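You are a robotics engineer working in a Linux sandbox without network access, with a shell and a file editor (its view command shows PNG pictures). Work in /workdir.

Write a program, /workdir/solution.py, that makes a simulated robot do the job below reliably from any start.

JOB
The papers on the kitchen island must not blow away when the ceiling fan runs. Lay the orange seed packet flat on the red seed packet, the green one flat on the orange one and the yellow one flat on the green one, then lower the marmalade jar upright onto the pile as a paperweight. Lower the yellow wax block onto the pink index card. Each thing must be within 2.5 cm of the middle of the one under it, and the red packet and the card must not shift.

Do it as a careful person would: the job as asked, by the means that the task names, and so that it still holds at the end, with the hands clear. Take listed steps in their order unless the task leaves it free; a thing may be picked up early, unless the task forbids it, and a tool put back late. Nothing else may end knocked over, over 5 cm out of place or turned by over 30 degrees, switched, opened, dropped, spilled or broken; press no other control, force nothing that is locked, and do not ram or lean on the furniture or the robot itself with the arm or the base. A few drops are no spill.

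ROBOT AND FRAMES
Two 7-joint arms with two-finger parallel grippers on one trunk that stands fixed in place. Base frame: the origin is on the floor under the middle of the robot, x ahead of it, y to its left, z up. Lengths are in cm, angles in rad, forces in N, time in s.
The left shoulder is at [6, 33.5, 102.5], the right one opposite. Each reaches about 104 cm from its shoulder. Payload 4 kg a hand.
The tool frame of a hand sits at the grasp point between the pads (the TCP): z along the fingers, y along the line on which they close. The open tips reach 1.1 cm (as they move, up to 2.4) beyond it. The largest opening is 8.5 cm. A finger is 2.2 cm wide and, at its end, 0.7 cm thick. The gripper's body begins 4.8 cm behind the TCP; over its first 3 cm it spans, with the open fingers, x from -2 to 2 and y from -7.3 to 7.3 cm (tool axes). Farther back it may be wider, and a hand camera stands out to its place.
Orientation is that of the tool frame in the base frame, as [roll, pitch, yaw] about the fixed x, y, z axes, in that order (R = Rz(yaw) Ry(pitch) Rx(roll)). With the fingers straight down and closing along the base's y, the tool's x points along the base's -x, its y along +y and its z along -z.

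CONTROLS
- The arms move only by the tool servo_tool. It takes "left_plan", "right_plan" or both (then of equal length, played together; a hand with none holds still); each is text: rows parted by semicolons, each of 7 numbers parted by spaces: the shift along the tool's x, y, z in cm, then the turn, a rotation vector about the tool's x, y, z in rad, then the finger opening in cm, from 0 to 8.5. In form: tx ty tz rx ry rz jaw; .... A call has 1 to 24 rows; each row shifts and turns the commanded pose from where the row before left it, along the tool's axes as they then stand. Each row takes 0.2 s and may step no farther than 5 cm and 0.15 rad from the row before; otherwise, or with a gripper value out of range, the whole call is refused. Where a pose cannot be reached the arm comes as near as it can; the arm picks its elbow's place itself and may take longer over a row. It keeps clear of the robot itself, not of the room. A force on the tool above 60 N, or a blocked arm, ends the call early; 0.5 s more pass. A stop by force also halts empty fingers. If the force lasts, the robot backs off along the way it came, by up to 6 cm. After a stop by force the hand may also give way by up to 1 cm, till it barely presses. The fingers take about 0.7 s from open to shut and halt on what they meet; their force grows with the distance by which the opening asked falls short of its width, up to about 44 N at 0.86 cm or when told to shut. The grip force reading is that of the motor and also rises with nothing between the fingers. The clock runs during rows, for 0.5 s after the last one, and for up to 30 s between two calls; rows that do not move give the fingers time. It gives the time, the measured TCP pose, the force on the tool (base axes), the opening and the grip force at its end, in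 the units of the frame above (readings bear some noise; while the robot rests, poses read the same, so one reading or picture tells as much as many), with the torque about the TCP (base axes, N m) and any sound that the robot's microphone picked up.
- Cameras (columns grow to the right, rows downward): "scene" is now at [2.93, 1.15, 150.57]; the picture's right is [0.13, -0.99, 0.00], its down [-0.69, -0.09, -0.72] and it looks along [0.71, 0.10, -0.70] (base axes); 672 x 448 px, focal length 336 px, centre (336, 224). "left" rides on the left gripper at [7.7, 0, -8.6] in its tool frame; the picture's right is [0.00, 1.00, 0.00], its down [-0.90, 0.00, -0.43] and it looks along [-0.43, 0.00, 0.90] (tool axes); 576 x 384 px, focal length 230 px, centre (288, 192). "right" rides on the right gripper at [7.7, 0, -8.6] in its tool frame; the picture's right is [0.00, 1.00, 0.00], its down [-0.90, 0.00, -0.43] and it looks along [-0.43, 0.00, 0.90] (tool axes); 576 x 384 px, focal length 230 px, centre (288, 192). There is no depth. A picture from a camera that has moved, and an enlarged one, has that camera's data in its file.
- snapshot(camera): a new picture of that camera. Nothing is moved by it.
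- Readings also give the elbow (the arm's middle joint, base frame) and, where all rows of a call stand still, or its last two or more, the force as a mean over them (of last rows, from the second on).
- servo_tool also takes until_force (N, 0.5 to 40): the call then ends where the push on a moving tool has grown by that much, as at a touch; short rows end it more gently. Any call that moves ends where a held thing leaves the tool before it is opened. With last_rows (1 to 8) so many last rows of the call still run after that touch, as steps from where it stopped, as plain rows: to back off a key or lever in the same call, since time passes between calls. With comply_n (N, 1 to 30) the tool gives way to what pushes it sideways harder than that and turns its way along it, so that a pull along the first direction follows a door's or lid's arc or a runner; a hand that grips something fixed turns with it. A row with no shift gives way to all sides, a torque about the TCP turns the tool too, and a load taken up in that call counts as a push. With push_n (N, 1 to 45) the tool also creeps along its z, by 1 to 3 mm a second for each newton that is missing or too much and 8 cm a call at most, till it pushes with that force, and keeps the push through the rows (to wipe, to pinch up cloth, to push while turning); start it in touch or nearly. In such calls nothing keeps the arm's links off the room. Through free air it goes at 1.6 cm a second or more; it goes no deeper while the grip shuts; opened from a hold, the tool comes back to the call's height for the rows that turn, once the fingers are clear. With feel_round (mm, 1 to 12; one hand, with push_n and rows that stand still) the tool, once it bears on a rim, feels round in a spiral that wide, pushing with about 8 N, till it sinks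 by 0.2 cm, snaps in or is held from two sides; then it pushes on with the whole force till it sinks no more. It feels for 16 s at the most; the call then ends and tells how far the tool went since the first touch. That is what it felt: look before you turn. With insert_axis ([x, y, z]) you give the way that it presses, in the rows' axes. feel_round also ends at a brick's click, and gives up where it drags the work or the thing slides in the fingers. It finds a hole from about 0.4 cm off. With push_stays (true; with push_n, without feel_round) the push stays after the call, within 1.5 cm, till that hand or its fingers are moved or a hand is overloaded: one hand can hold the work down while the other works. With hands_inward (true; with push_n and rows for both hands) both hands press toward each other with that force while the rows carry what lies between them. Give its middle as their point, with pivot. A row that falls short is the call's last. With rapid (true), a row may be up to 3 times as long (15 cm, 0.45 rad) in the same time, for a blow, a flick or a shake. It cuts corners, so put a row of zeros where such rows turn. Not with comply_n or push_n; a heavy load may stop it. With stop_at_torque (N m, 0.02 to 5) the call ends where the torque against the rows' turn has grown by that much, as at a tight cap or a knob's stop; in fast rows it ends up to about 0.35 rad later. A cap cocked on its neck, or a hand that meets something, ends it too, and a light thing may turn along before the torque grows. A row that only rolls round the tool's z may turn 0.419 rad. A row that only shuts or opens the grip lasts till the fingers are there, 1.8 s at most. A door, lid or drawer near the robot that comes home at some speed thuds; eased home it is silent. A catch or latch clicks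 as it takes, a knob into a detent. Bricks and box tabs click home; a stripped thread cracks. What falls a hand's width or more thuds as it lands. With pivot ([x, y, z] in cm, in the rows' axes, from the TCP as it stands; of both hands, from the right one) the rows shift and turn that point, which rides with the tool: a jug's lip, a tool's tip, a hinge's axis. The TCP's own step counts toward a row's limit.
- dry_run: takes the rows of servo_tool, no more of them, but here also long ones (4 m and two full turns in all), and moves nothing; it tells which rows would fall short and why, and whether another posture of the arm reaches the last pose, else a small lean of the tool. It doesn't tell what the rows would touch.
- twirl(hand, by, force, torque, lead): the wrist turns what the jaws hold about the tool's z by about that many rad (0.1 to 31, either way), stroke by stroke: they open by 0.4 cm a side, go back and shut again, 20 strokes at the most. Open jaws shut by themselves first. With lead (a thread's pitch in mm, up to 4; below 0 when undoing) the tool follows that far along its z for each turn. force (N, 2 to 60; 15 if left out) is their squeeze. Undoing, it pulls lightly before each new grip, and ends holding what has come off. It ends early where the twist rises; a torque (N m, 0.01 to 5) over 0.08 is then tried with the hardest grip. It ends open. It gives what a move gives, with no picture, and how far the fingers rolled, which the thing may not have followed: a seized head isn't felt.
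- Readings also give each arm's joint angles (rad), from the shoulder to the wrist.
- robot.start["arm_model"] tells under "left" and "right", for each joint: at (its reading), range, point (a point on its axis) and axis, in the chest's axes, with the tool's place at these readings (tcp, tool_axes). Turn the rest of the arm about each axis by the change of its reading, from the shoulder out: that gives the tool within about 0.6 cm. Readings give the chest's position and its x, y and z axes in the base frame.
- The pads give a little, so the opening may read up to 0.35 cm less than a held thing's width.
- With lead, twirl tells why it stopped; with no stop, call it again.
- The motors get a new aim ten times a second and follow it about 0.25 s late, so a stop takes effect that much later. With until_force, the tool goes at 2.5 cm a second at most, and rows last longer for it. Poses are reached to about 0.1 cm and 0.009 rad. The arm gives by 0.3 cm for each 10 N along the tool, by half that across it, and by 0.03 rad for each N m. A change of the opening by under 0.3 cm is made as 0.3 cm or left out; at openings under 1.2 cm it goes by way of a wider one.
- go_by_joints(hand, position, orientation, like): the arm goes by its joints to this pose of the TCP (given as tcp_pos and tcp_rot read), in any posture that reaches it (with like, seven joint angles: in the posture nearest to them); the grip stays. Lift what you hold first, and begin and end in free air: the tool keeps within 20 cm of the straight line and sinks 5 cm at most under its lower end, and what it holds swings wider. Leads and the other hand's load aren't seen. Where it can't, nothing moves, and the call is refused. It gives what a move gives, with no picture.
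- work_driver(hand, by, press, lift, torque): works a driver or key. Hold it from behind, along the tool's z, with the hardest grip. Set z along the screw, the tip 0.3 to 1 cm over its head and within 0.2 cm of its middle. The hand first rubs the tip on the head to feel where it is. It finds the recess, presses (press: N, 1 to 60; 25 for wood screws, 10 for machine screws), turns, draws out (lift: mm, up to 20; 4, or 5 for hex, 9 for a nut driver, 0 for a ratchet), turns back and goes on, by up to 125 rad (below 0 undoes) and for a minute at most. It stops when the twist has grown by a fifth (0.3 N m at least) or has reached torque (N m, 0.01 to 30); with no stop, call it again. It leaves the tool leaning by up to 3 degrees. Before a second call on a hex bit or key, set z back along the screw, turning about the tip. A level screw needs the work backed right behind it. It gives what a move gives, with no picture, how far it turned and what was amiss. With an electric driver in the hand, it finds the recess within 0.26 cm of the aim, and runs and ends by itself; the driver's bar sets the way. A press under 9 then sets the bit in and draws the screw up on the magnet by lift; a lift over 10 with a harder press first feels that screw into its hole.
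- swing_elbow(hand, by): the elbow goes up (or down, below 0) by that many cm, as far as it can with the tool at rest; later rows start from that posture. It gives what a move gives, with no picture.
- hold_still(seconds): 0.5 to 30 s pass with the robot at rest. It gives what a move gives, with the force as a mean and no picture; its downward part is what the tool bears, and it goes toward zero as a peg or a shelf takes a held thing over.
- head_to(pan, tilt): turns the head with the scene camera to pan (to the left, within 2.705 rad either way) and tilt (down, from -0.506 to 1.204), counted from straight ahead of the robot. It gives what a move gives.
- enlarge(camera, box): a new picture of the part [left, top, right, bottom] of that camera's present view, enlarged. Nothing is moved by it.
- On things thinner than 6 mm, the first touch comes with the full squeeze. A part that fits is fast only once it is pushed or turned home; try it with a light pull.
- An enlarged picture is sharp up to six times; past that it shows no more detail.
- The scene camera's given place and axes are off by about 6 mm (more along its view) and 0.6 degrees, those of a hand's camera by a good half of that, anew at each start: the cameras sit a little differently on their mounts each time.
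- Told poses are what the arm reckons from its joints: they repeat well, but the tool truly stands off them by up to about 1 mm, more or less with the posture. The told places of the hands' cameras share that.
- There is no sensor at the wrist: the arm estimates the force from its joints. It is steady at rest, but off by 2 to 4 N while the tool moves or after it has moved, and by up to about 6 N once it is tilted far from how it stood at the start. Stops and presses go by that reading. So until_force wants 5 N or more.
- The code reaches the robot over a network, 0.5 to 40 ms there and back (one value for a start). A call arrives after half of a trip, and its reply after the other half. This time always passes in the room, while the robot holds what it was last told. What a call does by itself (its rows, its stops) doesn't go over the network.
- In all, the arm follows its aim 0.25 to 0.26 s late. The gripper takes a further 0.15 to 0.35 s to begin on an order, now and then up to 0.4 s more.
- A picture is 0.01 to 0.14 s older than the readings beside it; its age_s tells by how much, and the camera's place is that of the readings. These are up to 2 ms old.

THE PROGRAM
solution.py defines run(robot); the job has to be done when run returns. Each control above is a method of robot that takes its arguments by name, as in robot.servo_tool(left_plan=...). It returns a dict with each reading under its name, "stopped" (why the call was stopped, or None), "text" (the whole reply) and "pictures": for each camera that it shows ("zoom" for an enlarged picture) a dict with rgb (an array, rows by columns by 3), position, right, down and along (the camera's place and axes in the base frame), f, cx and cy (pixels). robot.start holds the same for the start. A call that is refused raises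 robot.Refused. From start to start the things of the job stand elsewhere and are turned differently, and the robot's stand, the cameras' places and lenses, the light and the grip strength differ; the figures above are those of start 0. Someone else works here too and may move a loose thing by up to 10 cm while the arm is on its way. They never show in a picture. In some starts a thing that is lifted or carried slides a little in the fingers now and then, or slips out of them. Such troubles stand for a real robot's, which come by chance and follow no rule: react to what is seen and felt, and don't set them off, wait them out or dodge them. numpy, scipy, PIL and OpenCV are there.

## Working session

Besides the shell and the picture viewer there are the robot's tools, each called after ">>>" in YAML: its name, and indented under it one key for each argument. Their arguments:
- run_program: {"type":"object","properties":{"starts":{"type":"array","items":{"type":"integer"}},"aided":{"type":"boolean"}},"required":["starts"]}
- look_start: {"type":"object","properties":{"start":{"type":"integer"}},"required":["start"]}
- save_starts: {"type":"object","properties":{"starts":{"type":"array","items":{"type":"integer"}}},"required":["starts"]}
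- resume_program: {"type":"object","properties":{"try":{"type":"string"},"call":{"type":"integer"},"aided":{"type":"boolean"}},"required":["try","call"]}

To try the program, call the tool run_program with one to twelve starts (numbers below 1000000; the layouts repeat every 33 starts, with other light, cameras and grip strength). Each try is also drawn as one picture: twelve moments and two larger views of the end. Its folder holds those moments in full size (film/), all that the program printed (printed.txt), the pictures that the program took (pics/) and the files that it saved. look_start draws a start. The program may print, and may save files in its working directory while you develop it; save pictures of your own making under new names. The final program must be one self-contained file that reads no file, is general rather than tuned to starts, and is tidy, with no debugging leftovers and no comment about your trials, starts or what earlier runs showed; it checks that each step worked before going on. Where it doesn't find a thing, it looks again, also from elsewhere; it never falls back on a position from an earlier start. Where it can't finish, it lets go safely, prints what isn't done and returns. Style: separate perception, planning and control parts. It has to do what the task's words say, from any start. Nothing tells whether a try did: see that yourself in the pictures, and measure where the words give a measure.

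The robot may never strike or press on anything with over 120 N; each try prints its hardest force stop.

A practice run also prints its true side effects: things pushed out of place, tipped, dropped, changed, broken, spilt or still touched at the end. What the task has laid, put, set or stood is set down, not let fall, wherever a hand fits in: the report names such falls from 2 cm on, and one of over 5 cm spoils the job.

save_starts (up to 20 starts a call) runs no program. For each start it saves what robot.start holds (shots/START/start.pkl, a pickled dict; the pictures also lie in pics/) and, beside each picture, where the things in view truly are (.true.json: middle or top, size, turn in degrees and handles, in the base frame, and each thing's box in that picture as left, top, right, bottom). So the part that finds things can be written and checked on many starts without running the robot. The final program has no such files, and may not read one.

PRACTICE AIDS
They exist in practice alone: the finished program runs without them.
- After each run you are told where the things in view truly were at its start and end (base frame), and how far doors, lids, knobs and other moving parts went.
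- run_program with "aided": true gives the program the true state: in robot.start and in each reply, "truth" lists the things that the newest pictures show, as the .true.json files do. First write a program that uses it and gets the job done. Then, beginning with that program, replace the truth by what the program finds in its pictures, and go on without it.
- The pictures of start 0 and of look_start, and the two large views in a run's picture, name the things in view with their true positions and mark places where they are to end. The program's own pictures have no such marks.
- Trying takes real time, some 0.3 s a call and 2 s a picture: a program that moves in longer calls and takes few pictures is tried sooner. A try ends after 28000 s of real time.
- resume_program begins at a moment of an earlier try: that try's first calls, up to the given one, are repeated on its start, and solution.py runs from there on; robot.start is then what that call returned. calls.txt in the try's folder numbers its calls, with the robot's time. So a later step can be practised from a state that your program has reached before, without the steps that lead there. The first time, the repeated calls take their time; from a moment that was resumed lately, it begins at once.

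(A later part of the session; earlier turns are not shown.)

View /workdir/runs/032_start316/film.png

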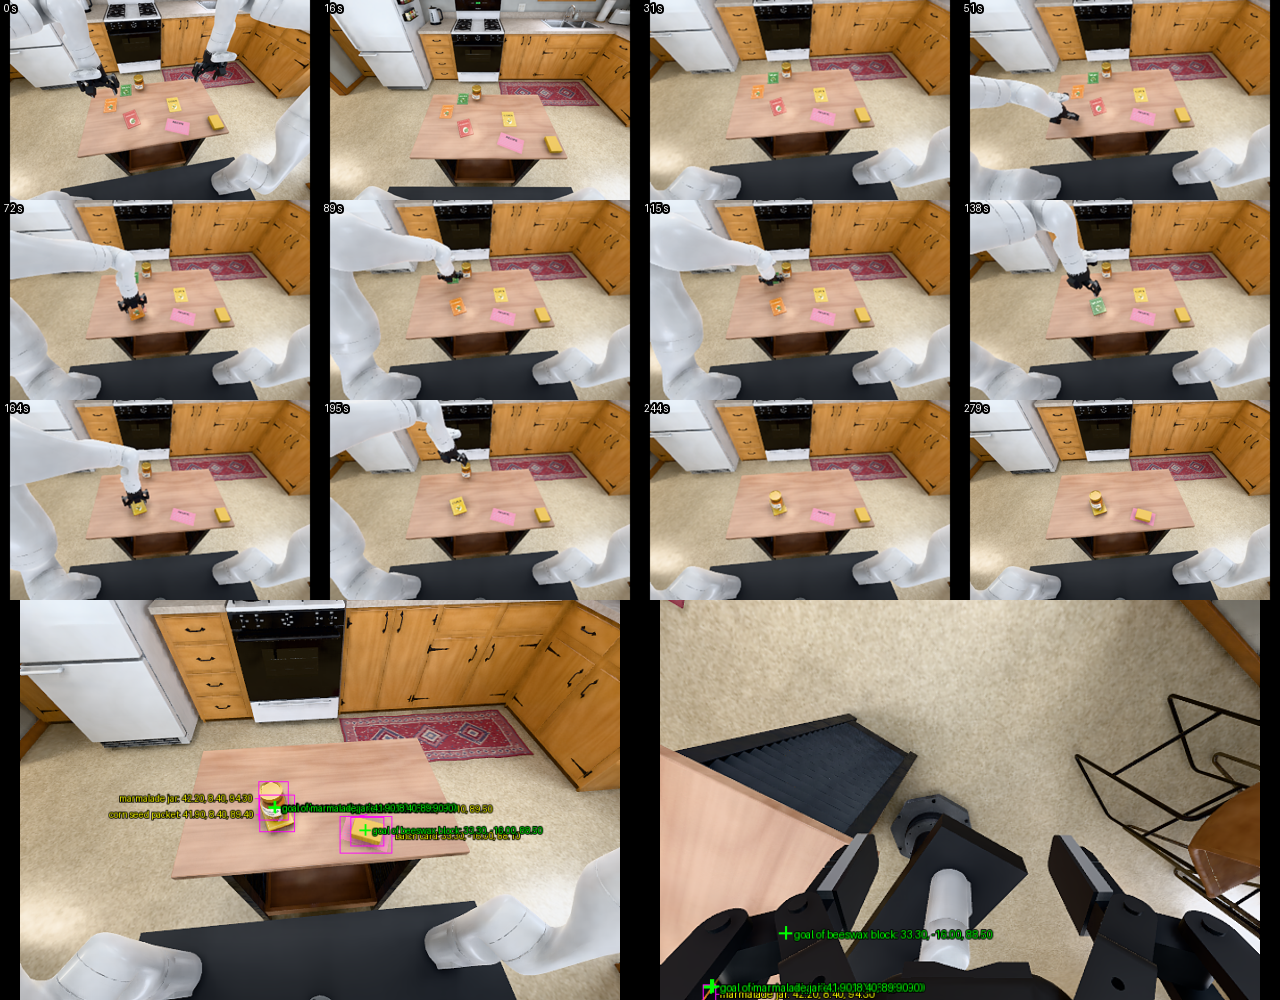

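>>> run_program:
  starts: [324,325,326,327,328,329,330,331,332,40417,73120,918273]

```text
start 324: the program ran to its end; ended at 242 s after 169 calls; force stops 0; side effects: none; picture: runs/033_start324/film.png
truly, at the start (base frame, cm): carrot seed packet middle [59.0, 21.7, 88.2], turned -90.0 degrees; tomato seed packet middle [56.7, -1.1, 88.2], turned 164.0 degrees; bean seed packet middle [72.6, 30.1, 88.2], turned -90.0 degrees; corn seed packet middle [82.4, -14.1, 88.2], turned -90.0 degrees; marmalade jar middle [82.6, 2.4, 92.7], turned 127.0 degrees; beeswax block middle [58.7, -19.1, 89.3], turned 149.0 degrees; batch card middle [70.5, -1.5, 88.1], turned -81.0 degrees
truly, at the end (base frame, cm): carrot seed packet middle [56.7, -0.9, 88.6], turned 164.0 degrees; tomato seed packet middle [56.7, -1.1, 88.2], turned 164.0 degrees; bean seed packet middle [56.7, -0.7, 89.0], turned 164.0 degrees; corn seed packet middle [56.8, -0.9, 89.4], turned -16.0 degrees; marmalade jar middle [56.7, -0.6, 94.3], turned 97.0 degrees; beeswax block middle [70.5, -1.5, 89.5], turned -150.0 degrees; batch card middle [70.5, -1.5, 88.1], turned -81.0 degrees

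start 325: the program ran to its end; ended at 341 s after 243 calls; force stops 0; side effects: none; picture: runs/033_start325/film.png
truly, at the start (base frame, cm): carrot seed packet middle [71.6, 41.8, 88.2], turned -90.0 degrees; tomato seed packet middle [68.3, 13.7, 88.2], turned 97.0 degrees; bean seed packet middle [89.4, 41.7, 88.2], turned -90.0 degrees; corn seed packet middle [82.6, -21.8, 88.2], turned -90.0 degrees; marmalade jar middle [85.8, 32.6, 92.7], turned 94.0 degrees; beeswax block middle [60.4, -12.2, 89.3], turned -110.0 degrees; batch card middle [54.8, 4.7, 88.1], turned -64.0 degrees
truly, at the end (base frame, cm): carrot seed packet middle [68.3, 13.7, 88.6], turned -83.0 degrees; tomato seed packet middle [68.3, 13.7, 88.2], turned 97.0 degrees; bean seed packet middle [68.2, 13.7, 89.0], turned -83.0 degrees; corn seed packet middle [68.1, 13.7, 89.4], turned -83.0 degrees; marmalade jar middle [67.8, 13.7, 94.3], turned 94.0 degrees; beeswax block middle [54.9, 4.5, 89.5], turned -64.0 degrees; batch card middle [54.8, 4.7, 88.1], turned -64.0 degrees
Setback: the orange packet slipped out of the fingers
Setback: the green packet slipped out of the fingers
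Setback: the yellow packet slipped out of the fingers
Setback: the wax block slipped out of the fingers

start 326: the program ran to its end; ended at 246 s after 164 calls; force stops 0; side effects: none; picture: runs/033_start326/film.png
truly, at the start (base frame, cm): carrot seed packet middle [48.8, 18.8, 88.2], turned -90.0 degrees; tomato seed packet middle [55.1, -5.5, 88.2], turned -31.0 degrees; bean seed packet middle [77.7, 20.8, 88.2], turned -90.0 degrees; corn seed packet middle [74.4, -47.2, 88.2], turned -90.0 degrees; marmalade jar middle [74.5, -7.7, 92.7], turned -94.0 degrees; beeswax block middle [44.8, -30.8, 89.3], turned 10.0 degrees; batch card middle [67.3, -31.7, 88.1], turned -88.0 degrees
truly, at the end (base frame, cm): carrot seed packet middle [55.1, -5.5, 88.6], turned -32.0 degrees; tomato seed packet middle [55.2, -5.5, 88.2], turned -31.0 degrees; bean seed packet middle [55.2, -5.4, 89.0], turned 148.0 degrees; corn seed packet middle [55.0, -5.6, 89.4], turned -32.0 degrees; marmalade jar middle [55.2, -5.6, 94.3], turned -94.0 degrees; beeswax block middle [67.4, -31.6, 89.5], turned -87.0 degrees; batch card middle [67.3, -31.7, 88.1], turned -88.0 degrees

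start 327: the program ran to its end; ended at 235 s after 167 calls; force stops 0; side effects: none; picture: runs/033_start327/film.png
truly, at the start (base frame, cm): carrot seed packet middle [74.1, 9.2, 88.2], turned -90.0 degrees; tomato seed packet middle [48.0, 4.2, 88.2], turned -48.0 degrees; bean seed packet middle [75.3, 0.5, 88.2], turned -90.0 degrees; corn seed packet middle [64.4, -25.1, 88.2], turned -90.0 degrees; marmalade jar middle [76.9, -32.9, 92.7], turned -43.0 degrees; beeswax block middle [70.7, -49.8, 89.3], turned -4.0 degrees; batch card middle [50.0, -39.9, 88.1], turned 141.0 degrees
truly, at the end (base frame, cm): carrot seed packet middle [48.1, 4.1, 88.6], turned -75.0 degrees; tomato seed packet middle [48.1, 4.3, 88.2], turned -48.0 degrees; bean seed packet middle [47.9, 3.7, 89.0], turned -75.0 degrees; corn seed packet middle [47.6, 3.5, 89.4], turned -75.0 degrees; marmalade jar middle [48.1, 3.4, 94.3], turned -43.0 degrees; beeswax block middle [49.9, -39.9, 89.5], turned -39.0 degrees; batch card middle [50.0, -39.9, 88.1], turned 141.0 degrees

start 328: the program ran to its end; ended at 220 s after 154 calls; force stops 0; side effects: none; picture: runs/033_start328/film.png
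truly, at the start (base frame, cm): carrot seed packet middle [31.2, 33.9, 88.2], turned -90.0 degrees; tomato seed packet middle [33.7, 20.9, 88.2], turned 44.0 degrees; bean seed packet middle [56.3, 33.7, 88.2], turned -90.0 degrees; corn seed packet middle [53.5, -6.4, 88.2], turned -90.0 degrees; marmalade jar middle [52.2, 7.4, 92.7], turned 55.0 degrees; beeswax block middle [45.9, -17.0, 89.3], turned -153.0 degrees; batch card middle [34.1, -3.9, 88.1], turned 28.0 degrees
truly, at the end (base frame, cm): carrot seed packet middle [33.8, 21.0, 88.6], turned -136.0 degrees; tomato seed packet middle [33.8, 20.9, 88.2], turned 44.0 degrees; bean seed packet middle [33.7, 21.2, 89.0], turned -136.0 degrees; corn seed packet middle [33.6, 21.3, 89.4], turned -137.0 degrees; marmalade jar middle [33.6, 21.0, 94.3], turned 51.0 degrees; beeswax block middle [34.3, -3.8, 89.5], turned -152.0 degrees; batch card middle [34.1, -3.9, 88.1], turned 28.0 degrees

start 329: the program ran to its end; ended at 231 s after 154 calls; force stops 0; side effects: none; picture: runs/033_start329/film.png
truly, at the start (base frame, cm): carrot seed packet middle [52.4, 41.6, 88.2], turned -90.0 degrees; tomato seed packet middle [57.3, 15.9, 88.2], turned -65.0 degrees; bean seed packet middle [64.3, 41.4, 88.2], turned -90.0 degrees; corn seed packet middle [75.1, -9.8, 88.2], turned -90.0 degrees; marmalade jar middle [70.2, 31.8, 92.7], turned 104.0 degrees; beeswax block middle [58.8, -21.4, 89.3], turned -58.0 degrees; batch card middle [57.2, 3.4, 88.1], turned 10.0 degrees
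truly, at the end (base frame, cm): carrot seed packet middle [57.4, 15.8, 88.6], turned -65.0 degrees; tomato seed packet middle [57.4, 15.9, 88.2], turned -65.0 degrees; bean seed packet middle [57.2, 15.8, 89.0], turned -66.0 degrees; corn seed packet middle [57.0, 15.6, 89.4], turned -66.0 degrees; marmalade jar middle [57.1, 15.4, 94.3], turned 105.0 degrees; beeswax block middle [57.1, 3.4, 89.5], turned -45.0 degrees; batch card middle [57.2, 3.4, 88.1], turned 10.0 degrees

start 330: the program ran to its end; ended at 275 s after 171 calls; force stops 0; side effects: none; picture: runs/033_start330/film.png
truly, at the start (base frame, cm): carrot seed packet middle [58.0, 21.4, 88.2], turned -90.0 degrees; tomato seed packet middle [82.9, -1.1, 88.2], turned 104.0 degrees; bean seed packet middle [84.0, 20.3, 88.2], turned -90.0 degrees; corn seed packet middle [81.6, -22.1, 88.2], turned -90.0 degrees; marmalade jar middle [90.0, 32.8, 92.7], turned -55.0 degrees; beeswax block middle [62.2, -16.3, 89.3], turned -168.0 degrees; batch card middle [58.9, 9.2, 88.1], turned -140.0 degrees
truly, at the end (base frame, cm): carrot seed packet middle [82.9, -1.0, 88.6], turned -76.0 degrees; tomato seed packet middle [83.0, -1.1, 88.2], turned 104.0 degrees; bean seed packet middle [82.8, -0.9, 89.0], turned -104.0 degrees; corn seed packet middle [82.7, -1.0, 89.4], turned -75.0 degrees; marmalade jar middle [82.6, -0.9, 94.3], turned -70.0 degrees; beeswax block middle [58.9, 9.2, 89.5], turned -140.0 degrees; batch card middle [58.9, 9.2, 88.1], turned -140.0 degrees

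start 331: the program ran to its end; ended at 282 s after 183 calls; force stops 0; side effects: none; picture: runs/033_start331/film.png
truly, at the start (base frame, cm): carrot seed packet middle [81.3, 26.5, 88.2], turned -90.0 degrees; tomato seed packet middle [58.3, 18.6, 88.2], turned 0.0 degrees; bean seed packet middle [76.8, 17.8, 88.2], turned -90.0 degrees; corn seed packet middle [83.4, -7.8, 88.2], turned -90.0 degrees; marmalade jar middle [87.1, 3.9, 92.7], turned 12.0 degrees; beeswax block middle [59.6, -35.8, 89.3], turned -24.0 degrees; batch card middle [70.2, -33.4, 88.1], turned 91.0 degrees
truly, at the end (base frame, cm): carrot seed packet middle [58.6, 18.7, 88.6], turned -180.0 degrees; tomato seed packet middle [58.4, 18.6, 88.2], turned 0.0 degrees; bean seed packet middle [58.7, 18.8, 89.0], turned 180.0 degrees; corn seed packet middle [58.6, 18.6, 89.4], turned 0.0 degrees; marmalade jar middle [58.6, 18.7, 94.3], turned -8.0 degrees; beeswax block middle [70.2, -33.5, 89.5], turned -88.0 degrees; batch card middle [70.2, -33.4, 88.1], turned 91.0 degrees
Setback: the yellow packet slipped out of the fingers

start 332: the program ran to its end; ended at 244 s after 175 calls; force stops 0; side effects: none; picture: runs/033_start332/film.png
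truly, at the start (base frame, cm): carrot seed packet middle [56.4, 32.8, 88.2], turned -90.0 degrees; tomato seed packet middle [59.7, 41.0, 88.2], turned 87.0 degrees; bean seed packet middle [78.3, 34.7, 88.2], turned -90.0 degrees; corn seed packet middle [66.2, 9.4, 88.2], turned -90.0 degrees; marmalade jar middle [86.2, 14.2, 92.7], turned -93.0 degrees; beeswax block middle [80.8, -3.2, 89.3], turned -162.0 degrees; batch card middle [55.0, 18.8, 88.1], turned 18.0 degrees
truly, at the end (base frame, cm): carrot seed packet middle [59.8, 40.8, 88.6], turned -92.0 degrees; tomato seed packet middle [59.8, 41.0, 88.2], turned 87.0 degrees; bean seed packet middle [59.7, 40.8, 89.0], turned -92.0 degrees; corn seed packet middle [59.5, 40.8, 89.4], turned -92.0 degrees; marmalade jar middle [59.3, 40.7, 94.3], turned -93.0 degrees; beeswax block middle [54.8, 18.7, 89.5], turned -162.0 degrees; batch card middle [55.0, 18.8, 88.1], turned 18.0 degrees

start 40417: the program ran to its end; ended at 247 s after 159 calls; force stops 0; side effects: none; picture: runs/033_start40417/film.png
truly, at the start (base frame, cm): carrot seed packet middle [43.3, 29.9, 88.2], turned -90.0 degrees; tomato seed packet middle [35.6, 8.5, 88.2], turned 91.0 degrees; bean seed packet middle [54.8, 12.0, 88.2], turned -90.0 degrees; corn seed packet middle [37.5, -3.8, 88.2], turned -90.0 degrees; marmalade jar middle [41.9, 19.2, 92.7], turned 77.0 degrees; beeswax block middle [49.5, -31.3, 89.3], turned -57.0 degrees; batch card middle [30.8, -26.9, 88.1], turned 87.0 degrees
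truly, at the end (base frame, cm): carrot seed packet middle [35.5, 8.5, 88.6], turned -135.0 degrees; tomato seed packet middle [35.7, 8.4, 88.2], turned 91.0 degrees; bean seed packet middle [35.5, 8.4, 89.0], turned -75.0 degrees; corn seed packet middle [35.4, 8.3, 89.4], turned -75.0 degrees; marmalade jar middle [35.5, 8.1, 94.3], turned 77.0 degrees; beeswax block middle [30.8, -26.8, 89.5], turned -92.0 degrees; batch card middle [30.8, -26.9, 88.1], turned 87.0 degrees

start 73120: the program ran to its end; ended at 234 s after 153 calls; force stops 0; side effects: none; picture: runs/033_start73120/film.png
truly, at the start (base frame, cm): carrot seed packet middle [43.3, 29.9, 88.2], turned -90.0 degrees; tomato seed packet middle [35.6, 8.5, 88.2], turned 91.0 degrees; bean seed packet middle [54.8, 12.0, 88.2], turned -90.0 degrees; corn seed packet middle [37.5, -3.8, 88.2], turned -90.0 degrees; marmalade jar middle [41.9, 19.2, 92.7], turned 77.0 degrees; beeswax block middle [49.5, -31.3, 89.3], turned -57.0 degrees; batch card middle [30.8, -26.9, 88.1], turned 87.0 degrees
truly, at the end (base frame, cm): carrot seed packet middle [35.7, 8.2, 88.6], turned -135.0 degrees; tomato seed packet middle [35.7, 8.4, 88.2], turned 91.0 degrees; bean seed packet middle [35.9, 7.6, 89.0], turned -76.0 degrees; corn seed packet middle [35.9, 7.5, 89.4], turned -76.0 degrees; marmalade jar middle [35.9, 7.4, 94.3], turned 77.0 degrees; beeswax block middle [30.8, -26.9, 89.5], turned -93.0 degrees; batch card middle [30.8, -26.9, 88.1], turned 87.0 degrees
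Setback: the green packet slipped out of the fingers

start 918273: the program ran to its end; ended at 230 s after 157 calls; force stops 0; side effects: none; picture: runs/033_start918273/film.png
truly, at the start (base frame, cm): carrot seed packet middle [55.4, 23.3, 88.2], turned -90.0 degrees; tomato seed packet middle [57.4, 6.6, 88.2], turned 48.0 degrees; bean seed packet middle [70.7, 15.9, 88.2], turned -90.0 degrees; corn seed packet middle [78.4, -27.8, 88.2], turned -90.0 degrees; marmalade jar middle [67.4, -5.9, 92.7], turned 92.0 degrees; beeswax block middle [54.2, -18.0, 89.3], turned -109.0 degrees; batch card middle [51.9, -31.1, 88.1], turned 144.0 degrees
truly, at the end (base frame, cm): carrot seed packet middle [57.6, 6.7, 88.6], turned -132.0 degrees; tomato seed packet middle [57.4, 6.5, 88.2], turned 48.0 degrees; bean seed packet middle [57.5, 6.9, 89.0], turned -132.0 degrees; corn seed packet middle [57.2, 7.0, 89.4], turned -132.0 degrees; marmalade jar middle [57.3, 7.0, 94.3], turned 92.0 degrees; beeswax block middle [52.0, -31.1, 89.5], turned 144.0 degrees; batch card middle [51.9, -31.1, 88.1], turned 144.0 degrees
```

>>> run_program:
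  starts: [5001,5002,5003,5004,5005,5006,5007,5008,5009,5010,5011,5012]

```text
start 5001: the program ran to its end; ended at 247 s after 169 calls; force stops 0; side effects: none; picture: runs/034_start5001/film.png
truly, at the start (base frame, cm): carrot seed packet middle [55.7, 43.8, 88.2], turned -90.0 degrees; tomato seed packet middle [58.0, 22.5, 88.2], turned -142.0 degrees; bean seed packet middle [71.7, 32.2, 88.2], turned -90.0 degrees; corn seed packet middle [76.9, -0.6, 88.2], turned -90.0 degrees; marmalade jar middle [81.4, 17.6, 92.7], turned 67.0 degrees; beeswax block middle [81.1, -16.1, 89.3], turned 62.0 degrees; batch card middle [64.6, 7.0, 88.1], turned 94.0 degrees
truly, at the end (base frame, cm): carrot seed packet middle [58.0, 22.4, 88.6], turned -141.0 degrees; tomato seed packet middle [58.1, 22.4, 88.2], turned -142.0 degrees; bean seed packet middle [58.0, 22.5, 89.0], turned -142.0 degrees; corn seed packet middle [58.0, 22.7, 89.4], turned -142.0 degrees; marmalade jar middle [57.9, 22.8, 94.3], turned 67.0 degrees; beeswax block middle [64.7, 7.0, 89.5], turned 94.0 degrees; batch card middle [64.6, 7.0, 88.1], turned 94.0 degrees

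start 5002: the program ran to its end; ended at 255 s after 178 calls; force stops 0; side effects: none; picture: runs/034_start5002/film.png
truly, at the start (base frame, cm): carrot seed packet middle [54.3, 21.4, 88.2], turned -90.0 degrees; tomato seed packet middle [42.2, 8.7, 88.2], turned -73.0 degrees; bean seed packet middle [65.8, 12.1, 88.2], turned -90.0 degrees; corn seed packet middle [48.4, -17.4, 88.2], turned -90.0 degrees; marmalade jar middle [66.7, 2.4, 92.7], turned -106.0 degrees; beeswax block middle [31.8, -37.0, 89.3], turned -179.0 degrees; batch card middle [33.3, -16.0, 88.1], turned -113.0 degrees
truly, at the end (base frame, cm): carrot seed packet middle [42.2, 8.6, 88.6], turned -74.0 degrees; tomato seed packet middle [42.2, 8.6, 88.2], turned -73.0 degrees; bean seed packet middle [42.0, 8.7, 89.0], turned -74.0 degrees; corn seed packet middle [42.0, 8.7, 89.4], turned -74.0 degrees; marmalade jar middle [42.0, 8.7, 94.3], turned -106.0 degrees; beeswax block middle [33.4, -16.0, 89.5], turned -113.0 degrees; batch card middle [33.3, -16.0, 88.1], turned -113.0 degrees
Setback: the green packet slipped out of the fingers

start 5003: the program ran to its end; ended at 280 s after 191 calls; force stops 0; side effects: none; picture: runs/034_start5003/film.png
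truly, at the start (base frame, cm): carrot seed packet middle [80.9, 35.0, 88.2], turned -90.0 degrees; tomato seed packet middle [69.0, 1.4, 88.2], turned 56.0 degrees; bean seed packet middle [67.7, 18.2, 88.2], turned -90.0 degrees; corn seed packet middle [78.1, -25.8, 88.2], turned -90.0 degrees; marmalade jar middle [85.4, 22.2, 92.7], turned -100.0 degrees; beeswax block middle [89.1, -21.8, 89.3], turned -117.0 degrees; batch card middle [69.2, -13.2, 88.1], turned -148.0 degrees
truly, at the end (base frame, cm): carrot seed packet middle [69.3, 1.6, 88.6], turned -124.0 degrees; tomato seed packet middle [69.1, 1.5, 88.2], turned 56.0 degrees; bean seed packet middle [69.2, 1.8, 89.0], turned -124.0 degrees; corn seed packet middle [68.7, 1.7, 89.4], turned -105.0 degrees; marmalade jar middle [68.8, 1.7, 94.3], turned -115.0 degrees; beeswax block middle [69.2, -13.2, 89.5], turned -134.0 degrees; batch card middle [69.2, -13.2, 88.1], turned -148.0 degrees
Setback: the orange packet slipped out of the fingers
Setback: the marmalade jar slid down in the fingers

start 5004: the program ran to its end; ended at 333 s after 239 calls; force stops 0; side effects: none; picture: runs/034_start5004/film.png
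truly, at the start (base frame, cm): carrot seed packet middle [54.4, 8.8, 88.2], turned -90.0 degrees; tomato seed packet middle [56.4, -1.3, 88.2], turned 98.0 degrees; bean seed packet middle [76.0, 17.2, 88.2], turned -90.0 degrees; corn seed packet middle [66.7, -31.5, 88.2], turned -90.0 degrees; marmalade jar middle [78.0, -23.4, 92.7], turned -150.0 degrees; beeswax block middle [47.0, -39.1, 89.3], turned 48.0 degrees; batch card middle [45.8, -22.5, 88.1], turned -143.0 degrees
truly, at the end (base frame, cm): carrot seed packet middle [56.2, -1.3, 88.6], turned -83.0 degrees; tomato seed packet middle [56.5, -1.4, 88.2], turned 98.0 degrees; bean seed packet middle [56.2, -1.1, 89.0], turned -83.0 degrees; corn seed packet middle [55.9, -1.2, 89.4], turned -82.0 degrees; marmalade jar middle [56.1, -1.2, 94.3], turned -146.0 degrees; beeswax block middle [45.8, -22.5, 89.5], turned 37.0 degrees; batch card middle [45.8, -22.5, 88.1], turned -143.0 degrees
Setback: the green packet slipped out of the fingers
Setback: the green packet slipped out of the fingers

start 5005: the program ran to its end; ended at 329 s after 226 calls; force stops 0; side effects: none; picture: runs/034_start5005/film.png
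truly, at the start (base frame, cm): carrot seed packet middle [62.6, 27.1, 88.2], turned -90.0 degrees; tomato seed packet middle [58.6, 12.1, 88.2], turned -64.0 degrees; bean seed packet middle [91.0, 29.2, 88.2], turned -90.0 degrees; corn seed packet middle [83.5, -24.3, 88.2], turned -90.0 degrees; marmalade jar middle [88.4, 2.3, 92.7], turned 34.0 degrees; beeswax block middle [69.5, -30.1, 89.3], turned 60.0 degrees; batch card middle [60.5, -12.3, 88.1], turned -105.0 degrees
truly, at the end (base frame, cm): carrot seed packet middle [58.4, 12.1, 88.6], turned -64.0 degrees; tomato seed packet middle [58.7, 12.1, 88.2], turned -64.0 degrees; bean seed packet middle [58.2, 12.1, 89.0], turned -64.0 degrees; corn seed packet middle [58.6, 11.5, 89.4], turned -62.0 degrees; marmalade jar middle [58.8, 11.3, 94.3], turned 36.0 degrees; beeswax block middle [60.5, -12.3, 89.5], turned 75.0 degrees; batch card middle [60.5, -12.3, 88.1], turned -105.0 degrees
Setback: the yellow packet slipped out of the fingers
Setback: the marmalade jar slid down in the fingers
Setback: the wax block slipped out of the fingers

start 5006: the program ran to its end; ended at 249 s after 165 calls; force stops 0; side effects: none; picture: runs/034_start5006/film.png
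truly, at the start (base frame, cm): carrot seed packet middle [48.4, 25.8, 88.2], turned -90.0 degrees; tomato seed packet middle [52.6, 4.6, 88.2], turned 141.0 degrees; bean seed packet middle [60.8, 16.0, 88.2], turned -90.0 degrees; corn seed packet middle [71.9, -30.3, 88.2], turned -90.0 degrees; marmalade jar middle [78.5, -14.4, 92.7], turned -175.0 degrees; beeswax block middle [65.1, -15.5, 89.3], turned 108.0 degrees; batch card middle [48.8, -24.7, 88.1], turned -46.0 degrees
truly, at the end (base frame, cm): carrot seed packet middle [52.6, 4.5, 88.6], turned -38.0 degrees; tomato seed packet middle [52.7, 4.6, 88.2], turned 141.0 degrees; bean seed packet middle [52.5, 4.5, 89.0], turned -38.0 degrees; corn seed packet middle [52.6, 4.2, 89.4], turned -37.0 degrees; marmalade jar middle [52.5, 4.3, 94.3], turned -175.0 degrees; beeswax block middle [48.8, -24.7, 89.5], turned 134.0 degrees; batch card middle [48.8, -24.7, 88.1], turned -46.0 degrees

start 5007: the program ran to its end; ended at 216 s after 150 calls; force stops 0; side effects: none; picture: runs/034_start5007/film.png
truly, at the start (base frame, cm): carrot seed packet middle [57.3, 36.1, 88.2], turned -90.0 degrees; tomato seed packet middle [53.4, 26.9, 88.2], turned -100.0 degrees; bean seed packet middle [80.1, 35.7, 88.2], turned -90.0 degrees; corn seed packet middle [77.3, 5.0, 88.2], turned -90.0 degrees; marmalade jar middle [71.9, 20.9, 92.7], turned -50.0 degrees; beeswax block middle [73.9, -9.0, 89.3], turned 47.0 degrees; batch card middle [58.5, 0.9, 88.1], turned -82.0 degrees
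truly, at the end (base frame, cm): carrot seed packet middle [53.5, 27.1, 88.6], turned -100.0 degrees; tomato seed packet middle [53.5, 26.9, 88.2], turned -100.0 degrees; bean seed packet middle [53.4, 27.2, 89.0], turned -100.0 degrees; corn seed packet middle [53.2, 27.1, 89.4], turned -100.0 degrees; marmalade jar middle [53.3, 27.3, 94.3], turned -50.0 degrees; beeswax block middle [58.6, 0.8, 89.5], turned 99.0 degrees; batch card middle [58.5, 0.9, 88.1], turned -82.0 degrees

start 5008: the program ran to its end; ended at 248 s after 156 calls; force stops 0; side effects: none; picture: runs/034_start5008/film.png
truly, at the start (base frame, cm): carrot seed packet middle [43.3, 29.9, 88.2], turned -90.0 degrees; tomato seed packet middle [35.6, 8.5, 88.2], turned 91.0 degrees; bean seed packet middle [54.8, 12.0, 88.2], turned -90.0 degrees; corn seed packet middle [37.5, -3.8, 88.2], turned -90.0 degrees; marmalade jar middle [41.9, 19.2, 92.7], turned 77.0 degrees; beeswax block middle [49.5, -31.3, 89.3], turned -57.0 degrees; batch card middle [30.8, -26.9, 88.1], turned 87.0 degrees
truly, at the end (base frame, cm): carrot seed packet middle [36.3, 8.8, 88.6], turned -134.0 degrees; tomato seed packet middle [35.7, 8.4, 88.2], turned 91.0 degrees; bean seed packet middle [36.3, 8.8, 89.0], turned -149.0 degrees; corn seed packet middle [35.8, 9.5, 89.4], turned -149.0 degrees; marmalade jar middle [35.5, 9.4, 94.3], turned 77.0 degrees; beeswax block middle [30.8, -26.9, 89.5], turned -92.0 degrees; batch card middle [30.8, -26.9, 88.1], turned 87.0 degrees

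start 5009: the program ran to its end; ended at 234 s after 155 calls; force stops 0; side effects: none; picture: runs/034_start5009/film.png
truly, at the start (base frame, cm): carrot seed packet middle [65.7, 28.7, 88.2], turned -90.0 degrees; tomato seed packet middle [57.5, 6.9, 88.2], turned -7.0 degrees; bean seed packet middle [78.3, 21.8, 88.2], turned -90.0 degrees; corn seed packet middle [77.3, -28.0, 88.2], turned -90.0 degrees; marmalade jar middle [69.0, 4.9, 92.7], turned -74.0 degrees; beeswax block middle [48.4, -26.0, 89.3], turned 69.0 degrees; batch card middle [63.4, -17.7, 88.1], turned -157.0 degrees
truly, at the end (base frame, cm): carrot seed packet middle [57.5, 6.9, 88.6], turned -45.0 degrees; tomato seed packet middle [57.5, 6.9, 88.2], turned -7.0 degrees; bean seed packet middle [57.4, 6.8, 89.0], turned -45.0 degrees; corn seed packet middle [57.1, 6.6, 89.4], turned -45.0 degrees; marmalade jar middle [57.0, 6.6, 94.3], turned -74.0 degrees; beeswax block middle [63.3, -17.7, 89.5], turned 23.0 degrees; batch card middle [63.4, -17.7, 88.1], turned -157.0 degrees

start 5010: the program ran to its end; ended at 265 s after 183 calls; force stops 0; side effects: none; picture: runs/034_start5010/film.png
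truly, at the start (base frame, cm): carrot seed packet middle [59.0, 21.7, 88.2], turned -90.0 degrees; tomato seed packet middle [56.7, -1.1, 88.2], turned 164.0 degrees; bean seed packet middle [72.6, 30.1, 88.2], turned -90.0 degrees; corn seed packet middle [82.4, -14.1, 88.2], turned -90.0 degrees; marmalade jar middle [82.6, 2.4, 92.7], turned 127.0 degrees; beeswax block middle [58.7, -19.1, 89.3], turned 149.0 degrees; batch card middle [70.5, -1.5, 88.1], turned -81.0 degrees
truly, at the end (base frame, cm): carrot seed packet middle [56.7, -1.1, 88.6], turned 164.0 degrees; tomato seed packet middle [56.7, -1.1, 88.2], turned 163.0 degrees; bean seed packet middle [56.6, -1.1, 89.0], turned 165.0 degrees; corn seed packet middle [56.7, -1.2, 89.4], turned -15.0 degrees; marmalade jar middle [56.9, -1.3, 94.3], turned 157.0 degrees; beeswax block middle [70.4, -1.5, 89.5], turned -150.0 degrees; batch card middle [70.5, -1.5, 88.1], turned -81.0 degrees
Setback: the orange packet slipped out of the fingers

start 5011: the program ran to its end; ended at 283 s after 191 calls; force stops 0; side effects: none; picture: runs/034_start5011/film.png
truly, at the start (base frame, cm): carrot seed packet middle [71.6, 41.8, 88.2], turned -90.0 degrees; tomato seed packet middle [68.3, 13.7, 88.2], turned 97.0 degrees; bean seed packet middle [89.4, 41.7, 88.2], turned -90.0 degrees; corn seed packet middle [82.6, -21.8, 88.2], turned -90.0 degrees; marmalade jar middle [85.8, 32.6, 92.7], turned 94.0 degrees; beeswax block middle [60.4, -12.2, 89.3], turned -110.0 degrees; batch card middle [54.8, 4.7, 88.1], turned -64.0 degrees
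truly, at the end (base frame, cm): carrot seed packet middle [68.4, 13.7, 88.6], turned -83.0 degrees; tomato seed packet middle [68.4, 13.7, 88.2], turned 97.0 degrees; bean seed packet middle [68.3, 13.7, 89.0], turned -83.0 degrees; corn seed packet middle [68.1, 13.6, 89.4], turned -82.0 degrees; marmalade jar middle [68.1, 13.8, 94.3], turned 96.0 degrees; beeswax block middle [54.8, 4.6, 89.5], turned -65.0 degrees; batch card middle [54.8, 4.7, 88.1], turned -64.0 degrees

start 5012: the program ran to its end; ended at 247 s after 166 calls; force stops 0; side effects: none; picture: runs/034_start5012/film.png
truly, at the start (base frame, cm): carrot seed packet middle [48.8, 18.8, 88.2], turned -90.0 degrees; tomato seed packet middle [55.1, -5.5, 88.2], turned -31.0 degrees; bean seed packet middle [77.7, 20.8, 88.2], turned -90.0 degrees; corn seed packet middle [74.4, -47.2, 88.2], turned -90.0 degrees; marmalade jar middle [74.5, -7.7, 92.7], turned -94.0 degrees; beeswax block middle [44.8, -30.8, 89.3], turned 10.0 degrees; batch card middle [67.3, -31.7, 88.1], turned -88.0 degrees
truly, at the end (base frame, cm): carrot seed packet middle [55.1, -5.6, 88.6], turned -32.0 degrees; tomato seed packet middle [55.2, -5.5, 88.2], turned -31.0 degrees; bean seed packet middle [55.3, -5.4, 89.0], turned 148.0 degrees; corn seed packet middle [55.2, -5.6, 89.4], turned -32.0 degrees; marmalade jar middle [55.2, -5.4, 94.3], turned -94.0 degrees; beeswax block middle [67.2, -31.9, 89.5], turned 92.0 degrees; batch card middle [67.3, -31.7, 88.1], turned -88.0 degrees
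```

>>> run_program:
  starts: [5013,5014,5015,5016,5017,5018,5019,5020,5021,5022,5023,5024]

```text
start 5013: the program ran to its end; ended at 253 s after 186 calls; force stops 0; side effects: none; picture: runs/035_start5013/film.png
truly, at the start (base frame, cm): carrot seed packet middle [74.1, 9.2, 88.2], turned -90.0 degrees; tomato seed packet middle [48.0, 4.2, 88.2], turned -48.0 degrees; bean seed packet middle [75.3, 0.5, 88.2], turned -90.0 degrees; corn seed packet middle [64.4, -25.1, 88.2], turned -90.0 degrees; marmalade jar middle [76.9, -32.9, 92.7], turned -43.0 degrees; beeswax block middle [70.7, -49.8, 89.3], turned -4.0 degrees; batch card middle [50.0, -39.9, 88.1], turned 141.0 degrees
truly, at the end (base frame, cm): carrot seed packet middle [48.1, 4.2, 88.6], turned -74.0 degrees; tomato seed packet middle [48.1, 4.2, 88.2], turned -48.0 degrees; bean seed packet middle [48.1, 4.1, 89.0], turned -74.0 degrees; corn seed packet middle [48.0, 4.0, 89.4], turned -74.0 degrees; marmalade jar middle [48.2, 3.8, 94.3], turned -43.0 degrees; beeswax block middle [50.0, -39.9, 89.5], turned -39.0 degrees; batch card middle [50.0, -39.9, 88.1], turned 141.0 degrees
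Setback: the green packet is not to be seen where it was

start 5014: the program ran to its end; ended at 300 s after 220 calls; force stops 0; side effects: none; picture: runs/035_start5014/film.png
truly, at the start (base frame, cm): carrot seed packet middle [31.2, 33.9, 88.2], turned -90.0 degrees; tomato seed packet middle [33.7, 20.9, 88.2], turned 44.0 degrees; bean seed packet middle [56.3, 33.7, 88.2], turned -90.0 degrees; corn seed packet middle [53.5, -6.4, 88.2], turned -90.0 degrees; marmalade jar middle [52.2, 7.4, 92.7], turned 55.0 degrees; beeswax block middle [45.9, -17.0, 89.3], turned -153.0 degrees; batch card middle [34.1, -3.9, 88.1], turned 28.0 degrees
truly, at the end (base frame, cm): carrot seed packet middle [33.8, 20.9, 88.6], turned -136.0 degrees; tomato seed packet middle [33.8, 20.8, 88.2], turned 44.0 degrees; bean seed packet middle [33.8, 21.0, 89.0], turned -135.0 degrees; corn seed packet middle [33.6, 21.1, 89.4], turned -135.0 degrees; marmalade jar middle [33.7, 21.1, 94.3], turned 51.0 degrees; beeswax block middle [34.2, -3.9, 89.5], turned -152.0 degrees; batch card middle [34.1, -3.9, 88.1], turned 28.0 degrees
Setback: the green packet slipped out of the fingers
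Setback: the yellow packet is not to be seen where it was

start 5015: the program ran to its end; ended at 229 s after 155 calls; force stops 0; side effects: none; picture: runs/035_start5015/film.png
truly, at the start (base frame, cm): carrot seed packet middle [52.4, 41.6, 88.2], turned -90.0 degrees; tomato seed packet middle [57.3, 15.9, 88.2], turned -65.0 degrees; bean seed packet middle [64.3, 41.4, 88.2], turned -90.0 degrees; corn seed packet middle [75.1, -9.8, 88.2], turned -90.0 degrees; marmalade jar middle [70.2, 31.8, 92.7], turned 104.0 degrees; beeswax block middle [58.8, -21.4, 89.3], turned -58.0 degrees; batch card middle [57.2, 3.4, 88.1], turned 10.0 degrees
truly, at the end (base frame, cm): carrot seed packet middle [57.4, 16.0, 88.6], turned -66.0 degrees; tomato seed packet middle [57.4, 15.9, 88.2], turned -65.0 degrees; bean seed packet middle [57.2, 16.1, 89.0], turned -66.0 degrees; corn seed packet middle [57.1, 15.9, 89.4], turned -66.0 degrees; marmalade jar middle [57.2, 15.9, 94.3], turned 105.0 degrees; beeswax block middle [57.1, 3.4, 89.5], turned -45.0 degrees; batch card middle [57.2, 3.4, 88.1], turned 10.0 degrees

start 5016: the program ran to its end; ended at 267 s after 169 calls; force stops 0; side effects: none; picture: runs/035_start5016/film.png
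truly, at the start (base frame, cm): carrot seed packet middle [58.0, 21.4, 88.2], turned -90.0 degrees; tomato seed packet middle [82.9, -1.1, 88.2], turned 104.0 degrees; bean seed packet middle [84.0, 20.3, 88.2], turned -90.0 degrees; corn seed packet middle [81.6, -22.1, 88.2], turned -90.0 degrees; marmalade jar middle [90.0, 32.8, 92.7], turned -55.0 degrees; beeswax block middle [62.2, -16.3, 89.3], turned -168.0 degrees; batch card middle [58.9, 9.2, 88.1], turned -140.0 degrees
truly, at the end (base frame, cm): carrot seed packet middle [82.8, -1.0, 88.6], turned -77.0 degrees; tomato seed packet middle [83.1, -1.1, 88.2], turned 104.0 degrees; bean seed packet middle [82.8, -1.0, 89.0], turned -105.0 degrees; corn seed packet middle [82.7, -1.1, 89.4], turned -75.0 degrees; marmalade jar middle [82.7, -1.1, 94.3], turned -70.0 degrees; beeswax block middle [58.9, 9.2, 89.5], turned -140.0 degrees; batch card middle [58.9, 9.2, 88.1], turned -140.0 degrees

start 5017: the program ran to its end; ended at 283 s after 181 calls; force stops 0; side effects: none; picture: runs/035_start5017/film.png
truly, at the start (base frame, cm): carrot seed packet middle [81.3, 26.5, 88.2], turned -90.0 degrees; tomato seed packet middle [58.3, 18.6, 88.2], turned 0.0 degrees; bean seed packet middle [76.8, 17.8, 88.2], turned -90.0 degrees; corn seed packet middle [83.4, -7.8, 88.2], turned -90.0 degrees; marmalade jar middle [87.1, 3.9, 92.7], turned 12.0 degrees; beeswax block middle [59.6, -35.8, 89.3], turned -24.0 degrees; batch card middle [70.2, -33.4, 88.1], turned 91.0 degrees
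truly, at the end (base frame, cm): carrot seed packet middle [58.5, 18.7, 88.6], turned -180.0 degrees; tomato seed packet middle [58.4, 18.6, 88.2], turned 0.0 degrees; bean seed packet middle [58.6, 19.1, 89.0], turned 180.0 degrees; corn seed packet middle [58.7, 18.8, 89.4], turned 0.0 degrees; marmalade jar middle [58.6, 19.1, 94.3], turned -7.0 degrees; beeswax block middle [70.2, -33.3, 89.5], turned -88.0 degrees; batch card middle [70.2, -33.4, 88.1], turned 91.0 degrees
Setback: the marmalade jar slid down in the fingers

start 5018: the program ran to its end; ended at 53 s after 28 calls; force stops 0; side effects: none; picture: runs/035_start5018/film.png
truly, at the start (base frame, cm): carrot seed packet middle [56.4, 32.8, 88.2], turned -90.0 degrees; tomato seed packet middle [59.7, 41.0, 88.2], turned 87.0 degrees; bean seed packet middle [78.3, 34.7, 88.2], turned -90.0 degrees; corn seed packet middle [66.2, 9.4, 88.2], turned -90.0 degrees; marmalade jar middle [86.2, 14.2, 92.7], turned -93.0 degrees; beeswax block middle [80.8, -3.2, 89.3], turned -162.0 degrees; batch card middle [55.0, 18.8, 88.1], turned 18.0 degrees
truly, at the end (base frame, cm): carrot seed packet middle [56.4, 32.8, 88.2], turned -90.0 degrees; tomato seed packet middle [59.7, 41.0, 88.2], turned 87.0 degrees; bean seed packet middle [78.3, 34.7, 88.2], turned -90.0 degrees; corn seed packet middle [66.2, 9.4, 88.2], turned -90.0 degrees; marmalade jar middle [86.2, 14.2, 92.7], turned -93.0 degrees; beeswax block middle [80.8, -3.2, 89.3], turned -162.0 degrees; batch card middle [55.0, 18.8, 88.1], turned 18.0 degrees
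Giving up: the marmalade jar is not to be found
Not done: the orange packet is not on the red packet
Not done: the green packet is not on the orange packet
Not done: the yellow packet is not on the green packet
Not done: the marmalade jar is not on the yellow packet
Not done: the wax block is not on the index card

start 5019: the program ran to its end; ended at 265 s after 175 calls; force stops 0; side effects: none; picture: runs/035_start5019/film.png
truly, at the start (base frame, cm): carrot seed packet middle [60.8, 19.8, 88.2], turned -90.0 degrees; tomato seed packet middle [79.3, 24.9, 88.2], turned -20.0 degrees; bean seed packet middle [74.7, 40.3, 88.2], turned -90.0 degrees; corn seed packet middle [68.5, -24.7, 88.2], turned -90.0 degrees; marmalade jar middle [75.1, 6.2, 92.7], turned 111.0 degrees; beeswax block middle [83.2, -20.8, 89.3], turned -101.0 degrees; batch card middle [54.7, -13.5, 88.1], turned 26.0 degrees
truly, at the end (base frame, cm): carrot seed packet middle [79.3, 24.9, 88.6], turned -61.0 degrees; tomato seed packet middle [79.4, 24.9, 88.2], turned -20.0 degrees; bean seed packet middle [79.1, 24.8, 89.0], turned -61.0 degrees; corn seed packet middle [78.9, 24.7, 89.4], turned -61.0 degrees; marmalade jar middle [79.0, 24.9, 94.3], turned 111.0 degrees; beeswax block middle [54.6, -13.5, 89.5], turned -116.0 degrees; batch card middle [54.7, -13.5, 88.1], turned 26.0 degrees
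Setback: the yellow packet slipped out of the fingers

start 5020: the program ran to its end; ended at 253 s after 177 calls; force stops 0; side effects: none; picture: runs/035_start5020/film.png
truly, at the start (base frame, cm): carrot seed packet middle [57.4, 25.2, 88.2], turned -90.0 degrees; tomato seed packet middle [50.4, 2.7, 88.2], turned -174.0 degrees; bean seed packet middle [84.4, 29.8, 88.2], turned -90.0 degrees; corn seed packet middle [61.1, -1.8, 88.2], turned -90.0 degrees; marmalade jar middle [74.6, -2.0, 92.7], turned -104.0 degrees; beeswax block middle [83.1, -28.9, 89.3], turned -70.0 degrees; batch card middle [50.6, -16.1, 88.1], turned 31.0 degrees
truly, at the end (base frame, cm): carrot seed packet middle [50.6, 2.8, 88.6], turned -174.0 degrees; tomato seed packet middle [50.5, 2.6, 88.2], turned -174.0 degrees; bean seed packet middle [50.9, 2.8, 89.0], turned -174.0 degrees; corn seed packet middle [51.0, 3.0, 89.4], turned -175.0 degrees; marmalade jar middle [50.9, 3.2, 94.3], turned -101.0 degrees; beeswax block middle [50.7, -16.1, 89.5], turned -15.0 degrees; batch card middle [50.6, -16.1, 88.1], turned 31.0 degrees
Setback: the green packet slipped out of the fingers

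start 5021: the program ran to its end; ended at 239 s after 164 calls; force stops 0; side effects: none; picture: runs/035_start5021/film.png
truly, at the start (base frame, cm): carrot seed packet middle [63.3, 44.3, 88.2], turned -90.0 degrees; tomato seed packet middle [62.6, 29.4, 88.2], turned 108.0 degrees; bean seed packet middle [86.7, 36.4, 88.2], turned -90.0 degrees; corn seed packet middle [78.6, 20.2, 88.2], turned -90.0 degrees; marmalade jar middle [75.9, 8.0, 92.7], turned -163.0 degrees; beeswax block middle [73.9, -12.5, 89.3], turned 163.0 degrees; batch card middle [58.8, 4.3, 88.1], turned -12.0 degrees
truly, at the end (base frame, cm): carrot seed packet middle [62.6, 29.4, 88.6], turned -72.0 degrees; tomato seed packet middle [62.7, 29.4, 88.2], turned 109.0 degrees; bean seed packet middle [62.4, 29.2, 89.0], turned -71.0 degrees; corn seed packet middle [62.1, 29.0, 89.4], turned -71.0 degrees; marmalade jar middle [62.3, 29.1, 94.3], turned -163.0 degrees; beeswax block middle [58.7, 4.3, 89.5], turned 168.0 degrees; batch card middle [58.8, 4.3, 88.1], turned -12.0 degrees

start 5022: the program ran to its end; ended at 233 s after 159 calls; force stops 0; side effects: none; picture: runs/035_start5022/film.png
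truly, at the start (base frame, cm): carrot seed packet middle [45.3, 21.8, 88.2], turned -90.0 degrees; tomato seed packet middle [57.3, 17.2, 88.2], turned 72.0 degrees; bean seed packet middle [64.8, 36.5, 88.2], turned -90.0 degrees; corn seed packet middle [79.3, -0.9, 88.2], turned -90.0 degrees; marmalade jar middle [71.6, 9.0, 92.7], turned -172.0 degrees; beeswax block middle [68.8, -2.1, 89.3], turned 53.0 degrees; batch card middle [58.7, -1.5, 88.1], turned -79.0 degrees
truly, at the end (base frame, cm): carrot seed packet middle [57.3, 17.3, 88.6], turned -108.0 degrees; tomato seed packet middle [57.3, 17.2, 88.2], turned 72.0 degrees; bean seed packet middle [57.2, 17.4, 89.0], turned -108.0 degrees; corn seed packet middle [57.1, 17.4, 89.4], turned -105.0 degrees; marmalade jar middle [57.1, 17.5, 94.3], turned -172.0 degrees; beeswax block middle [58.7, -1.6, 89.5], turned 101.0 degrees; batch card middle [58.7, -1.5, 88.1], turned -79.0 degrees

start 5023: the program ran to its end; ended at 293 s after 199 calls; force stops 0; side effects: none; picture: runs/035_start5023/film.png
truly, at the start (base frame, cm): carrot seed packet middle [55.2, 13.5, 88.2], turned -90.0 degrees; tomato seed packet middle [56.4, 4.2, 88.2], turned -79.0 degrees; bean seed packet middle [71.9, 28.1, 88.2], turned -90.0 degrees; corn seed packet middle [72.8, -13.6, 88.2], turned -90.0 degrees; marmalade jar middle [82.3, 19.4, 92.7], turned -175.0 degrees; beeswax block middle [75.3, -40.5, 89.3], turned -73.0 degrees; batch card middle [61.1, -19.1, 88.1], turned 68.0 degrees
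truly, at the end (base frame, cm): carrot seed packet middle [56.4, 4.4, 88.6], turned -79.0 degrees; tomato seed packet middle [56.4, 4.2, 88.2], turned -79.0 degrees; bean seed packet middle [56.4, 4.4, 89.0], turned -79.0 degrees; corn seed packet middle [56.2, 4.3, 89.4], turned -79.0 degrees; marmalade jar middle [56.2, 4.3, 94.3], turned -176.0 degrees; beeswax block middle [61.0, -19.2, 89.5], turned 68.0 degrees; batch card middle [61.1, -19.1, 88.1], turned 68.0 degrees
Setback: the green packet slipped out of the fingers
Setback: the green packet slipped out of the fingers

start 5024: the program ran to its end; ended at 242 s after 167 calls; force stops 0; side effects: none; picture: runs/035_start5024/film.png
truly, at the start (base frame, cm): carrot seed packet middle [64.9, 17.3, 88.2], turned -90.0 degrees; tomato seed packet middle [76.6, 14.2, 88.2], turned -101.0 degrees; bean seed packet middle [77.9, 35.6, 88.2], turned -90.0 degrees; corn seed packet middle [76.3, -6.9, 88.2], turned -90.0 degrees; marmalade jar middle [88.9, 11.7, 92.7], turned -37.0 degrees; beeswax block middle [75.5, -32.2, 89.3], turned -140.0 degrees; batch card middle [59.9, -29.9, 88.1], turned -110.0 degrees
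truly, at the end (base frame, cm): carrot seed packet middle [76.4, 14.3, 88.6], turned -101.0 degrees; tomato seed packet middle [76.7, 14.2, 88.2], turned -101.0 degrees; bean seed packet middle [76.3, 14.3, 89.0], turned -102.0 degrees; corn seed packet middle [76.2, 14.3, 89.4], turned -102.0 degrees; marmalade jar middle [75.9, 14.2, 94.3], turned -22.0 degrees; beeswax block middle [59.9, -30.0, 89.5], turned -110.0 degrees; batch card middle [59.9, -29.9, 88.1], turned -110.0 degrees
```

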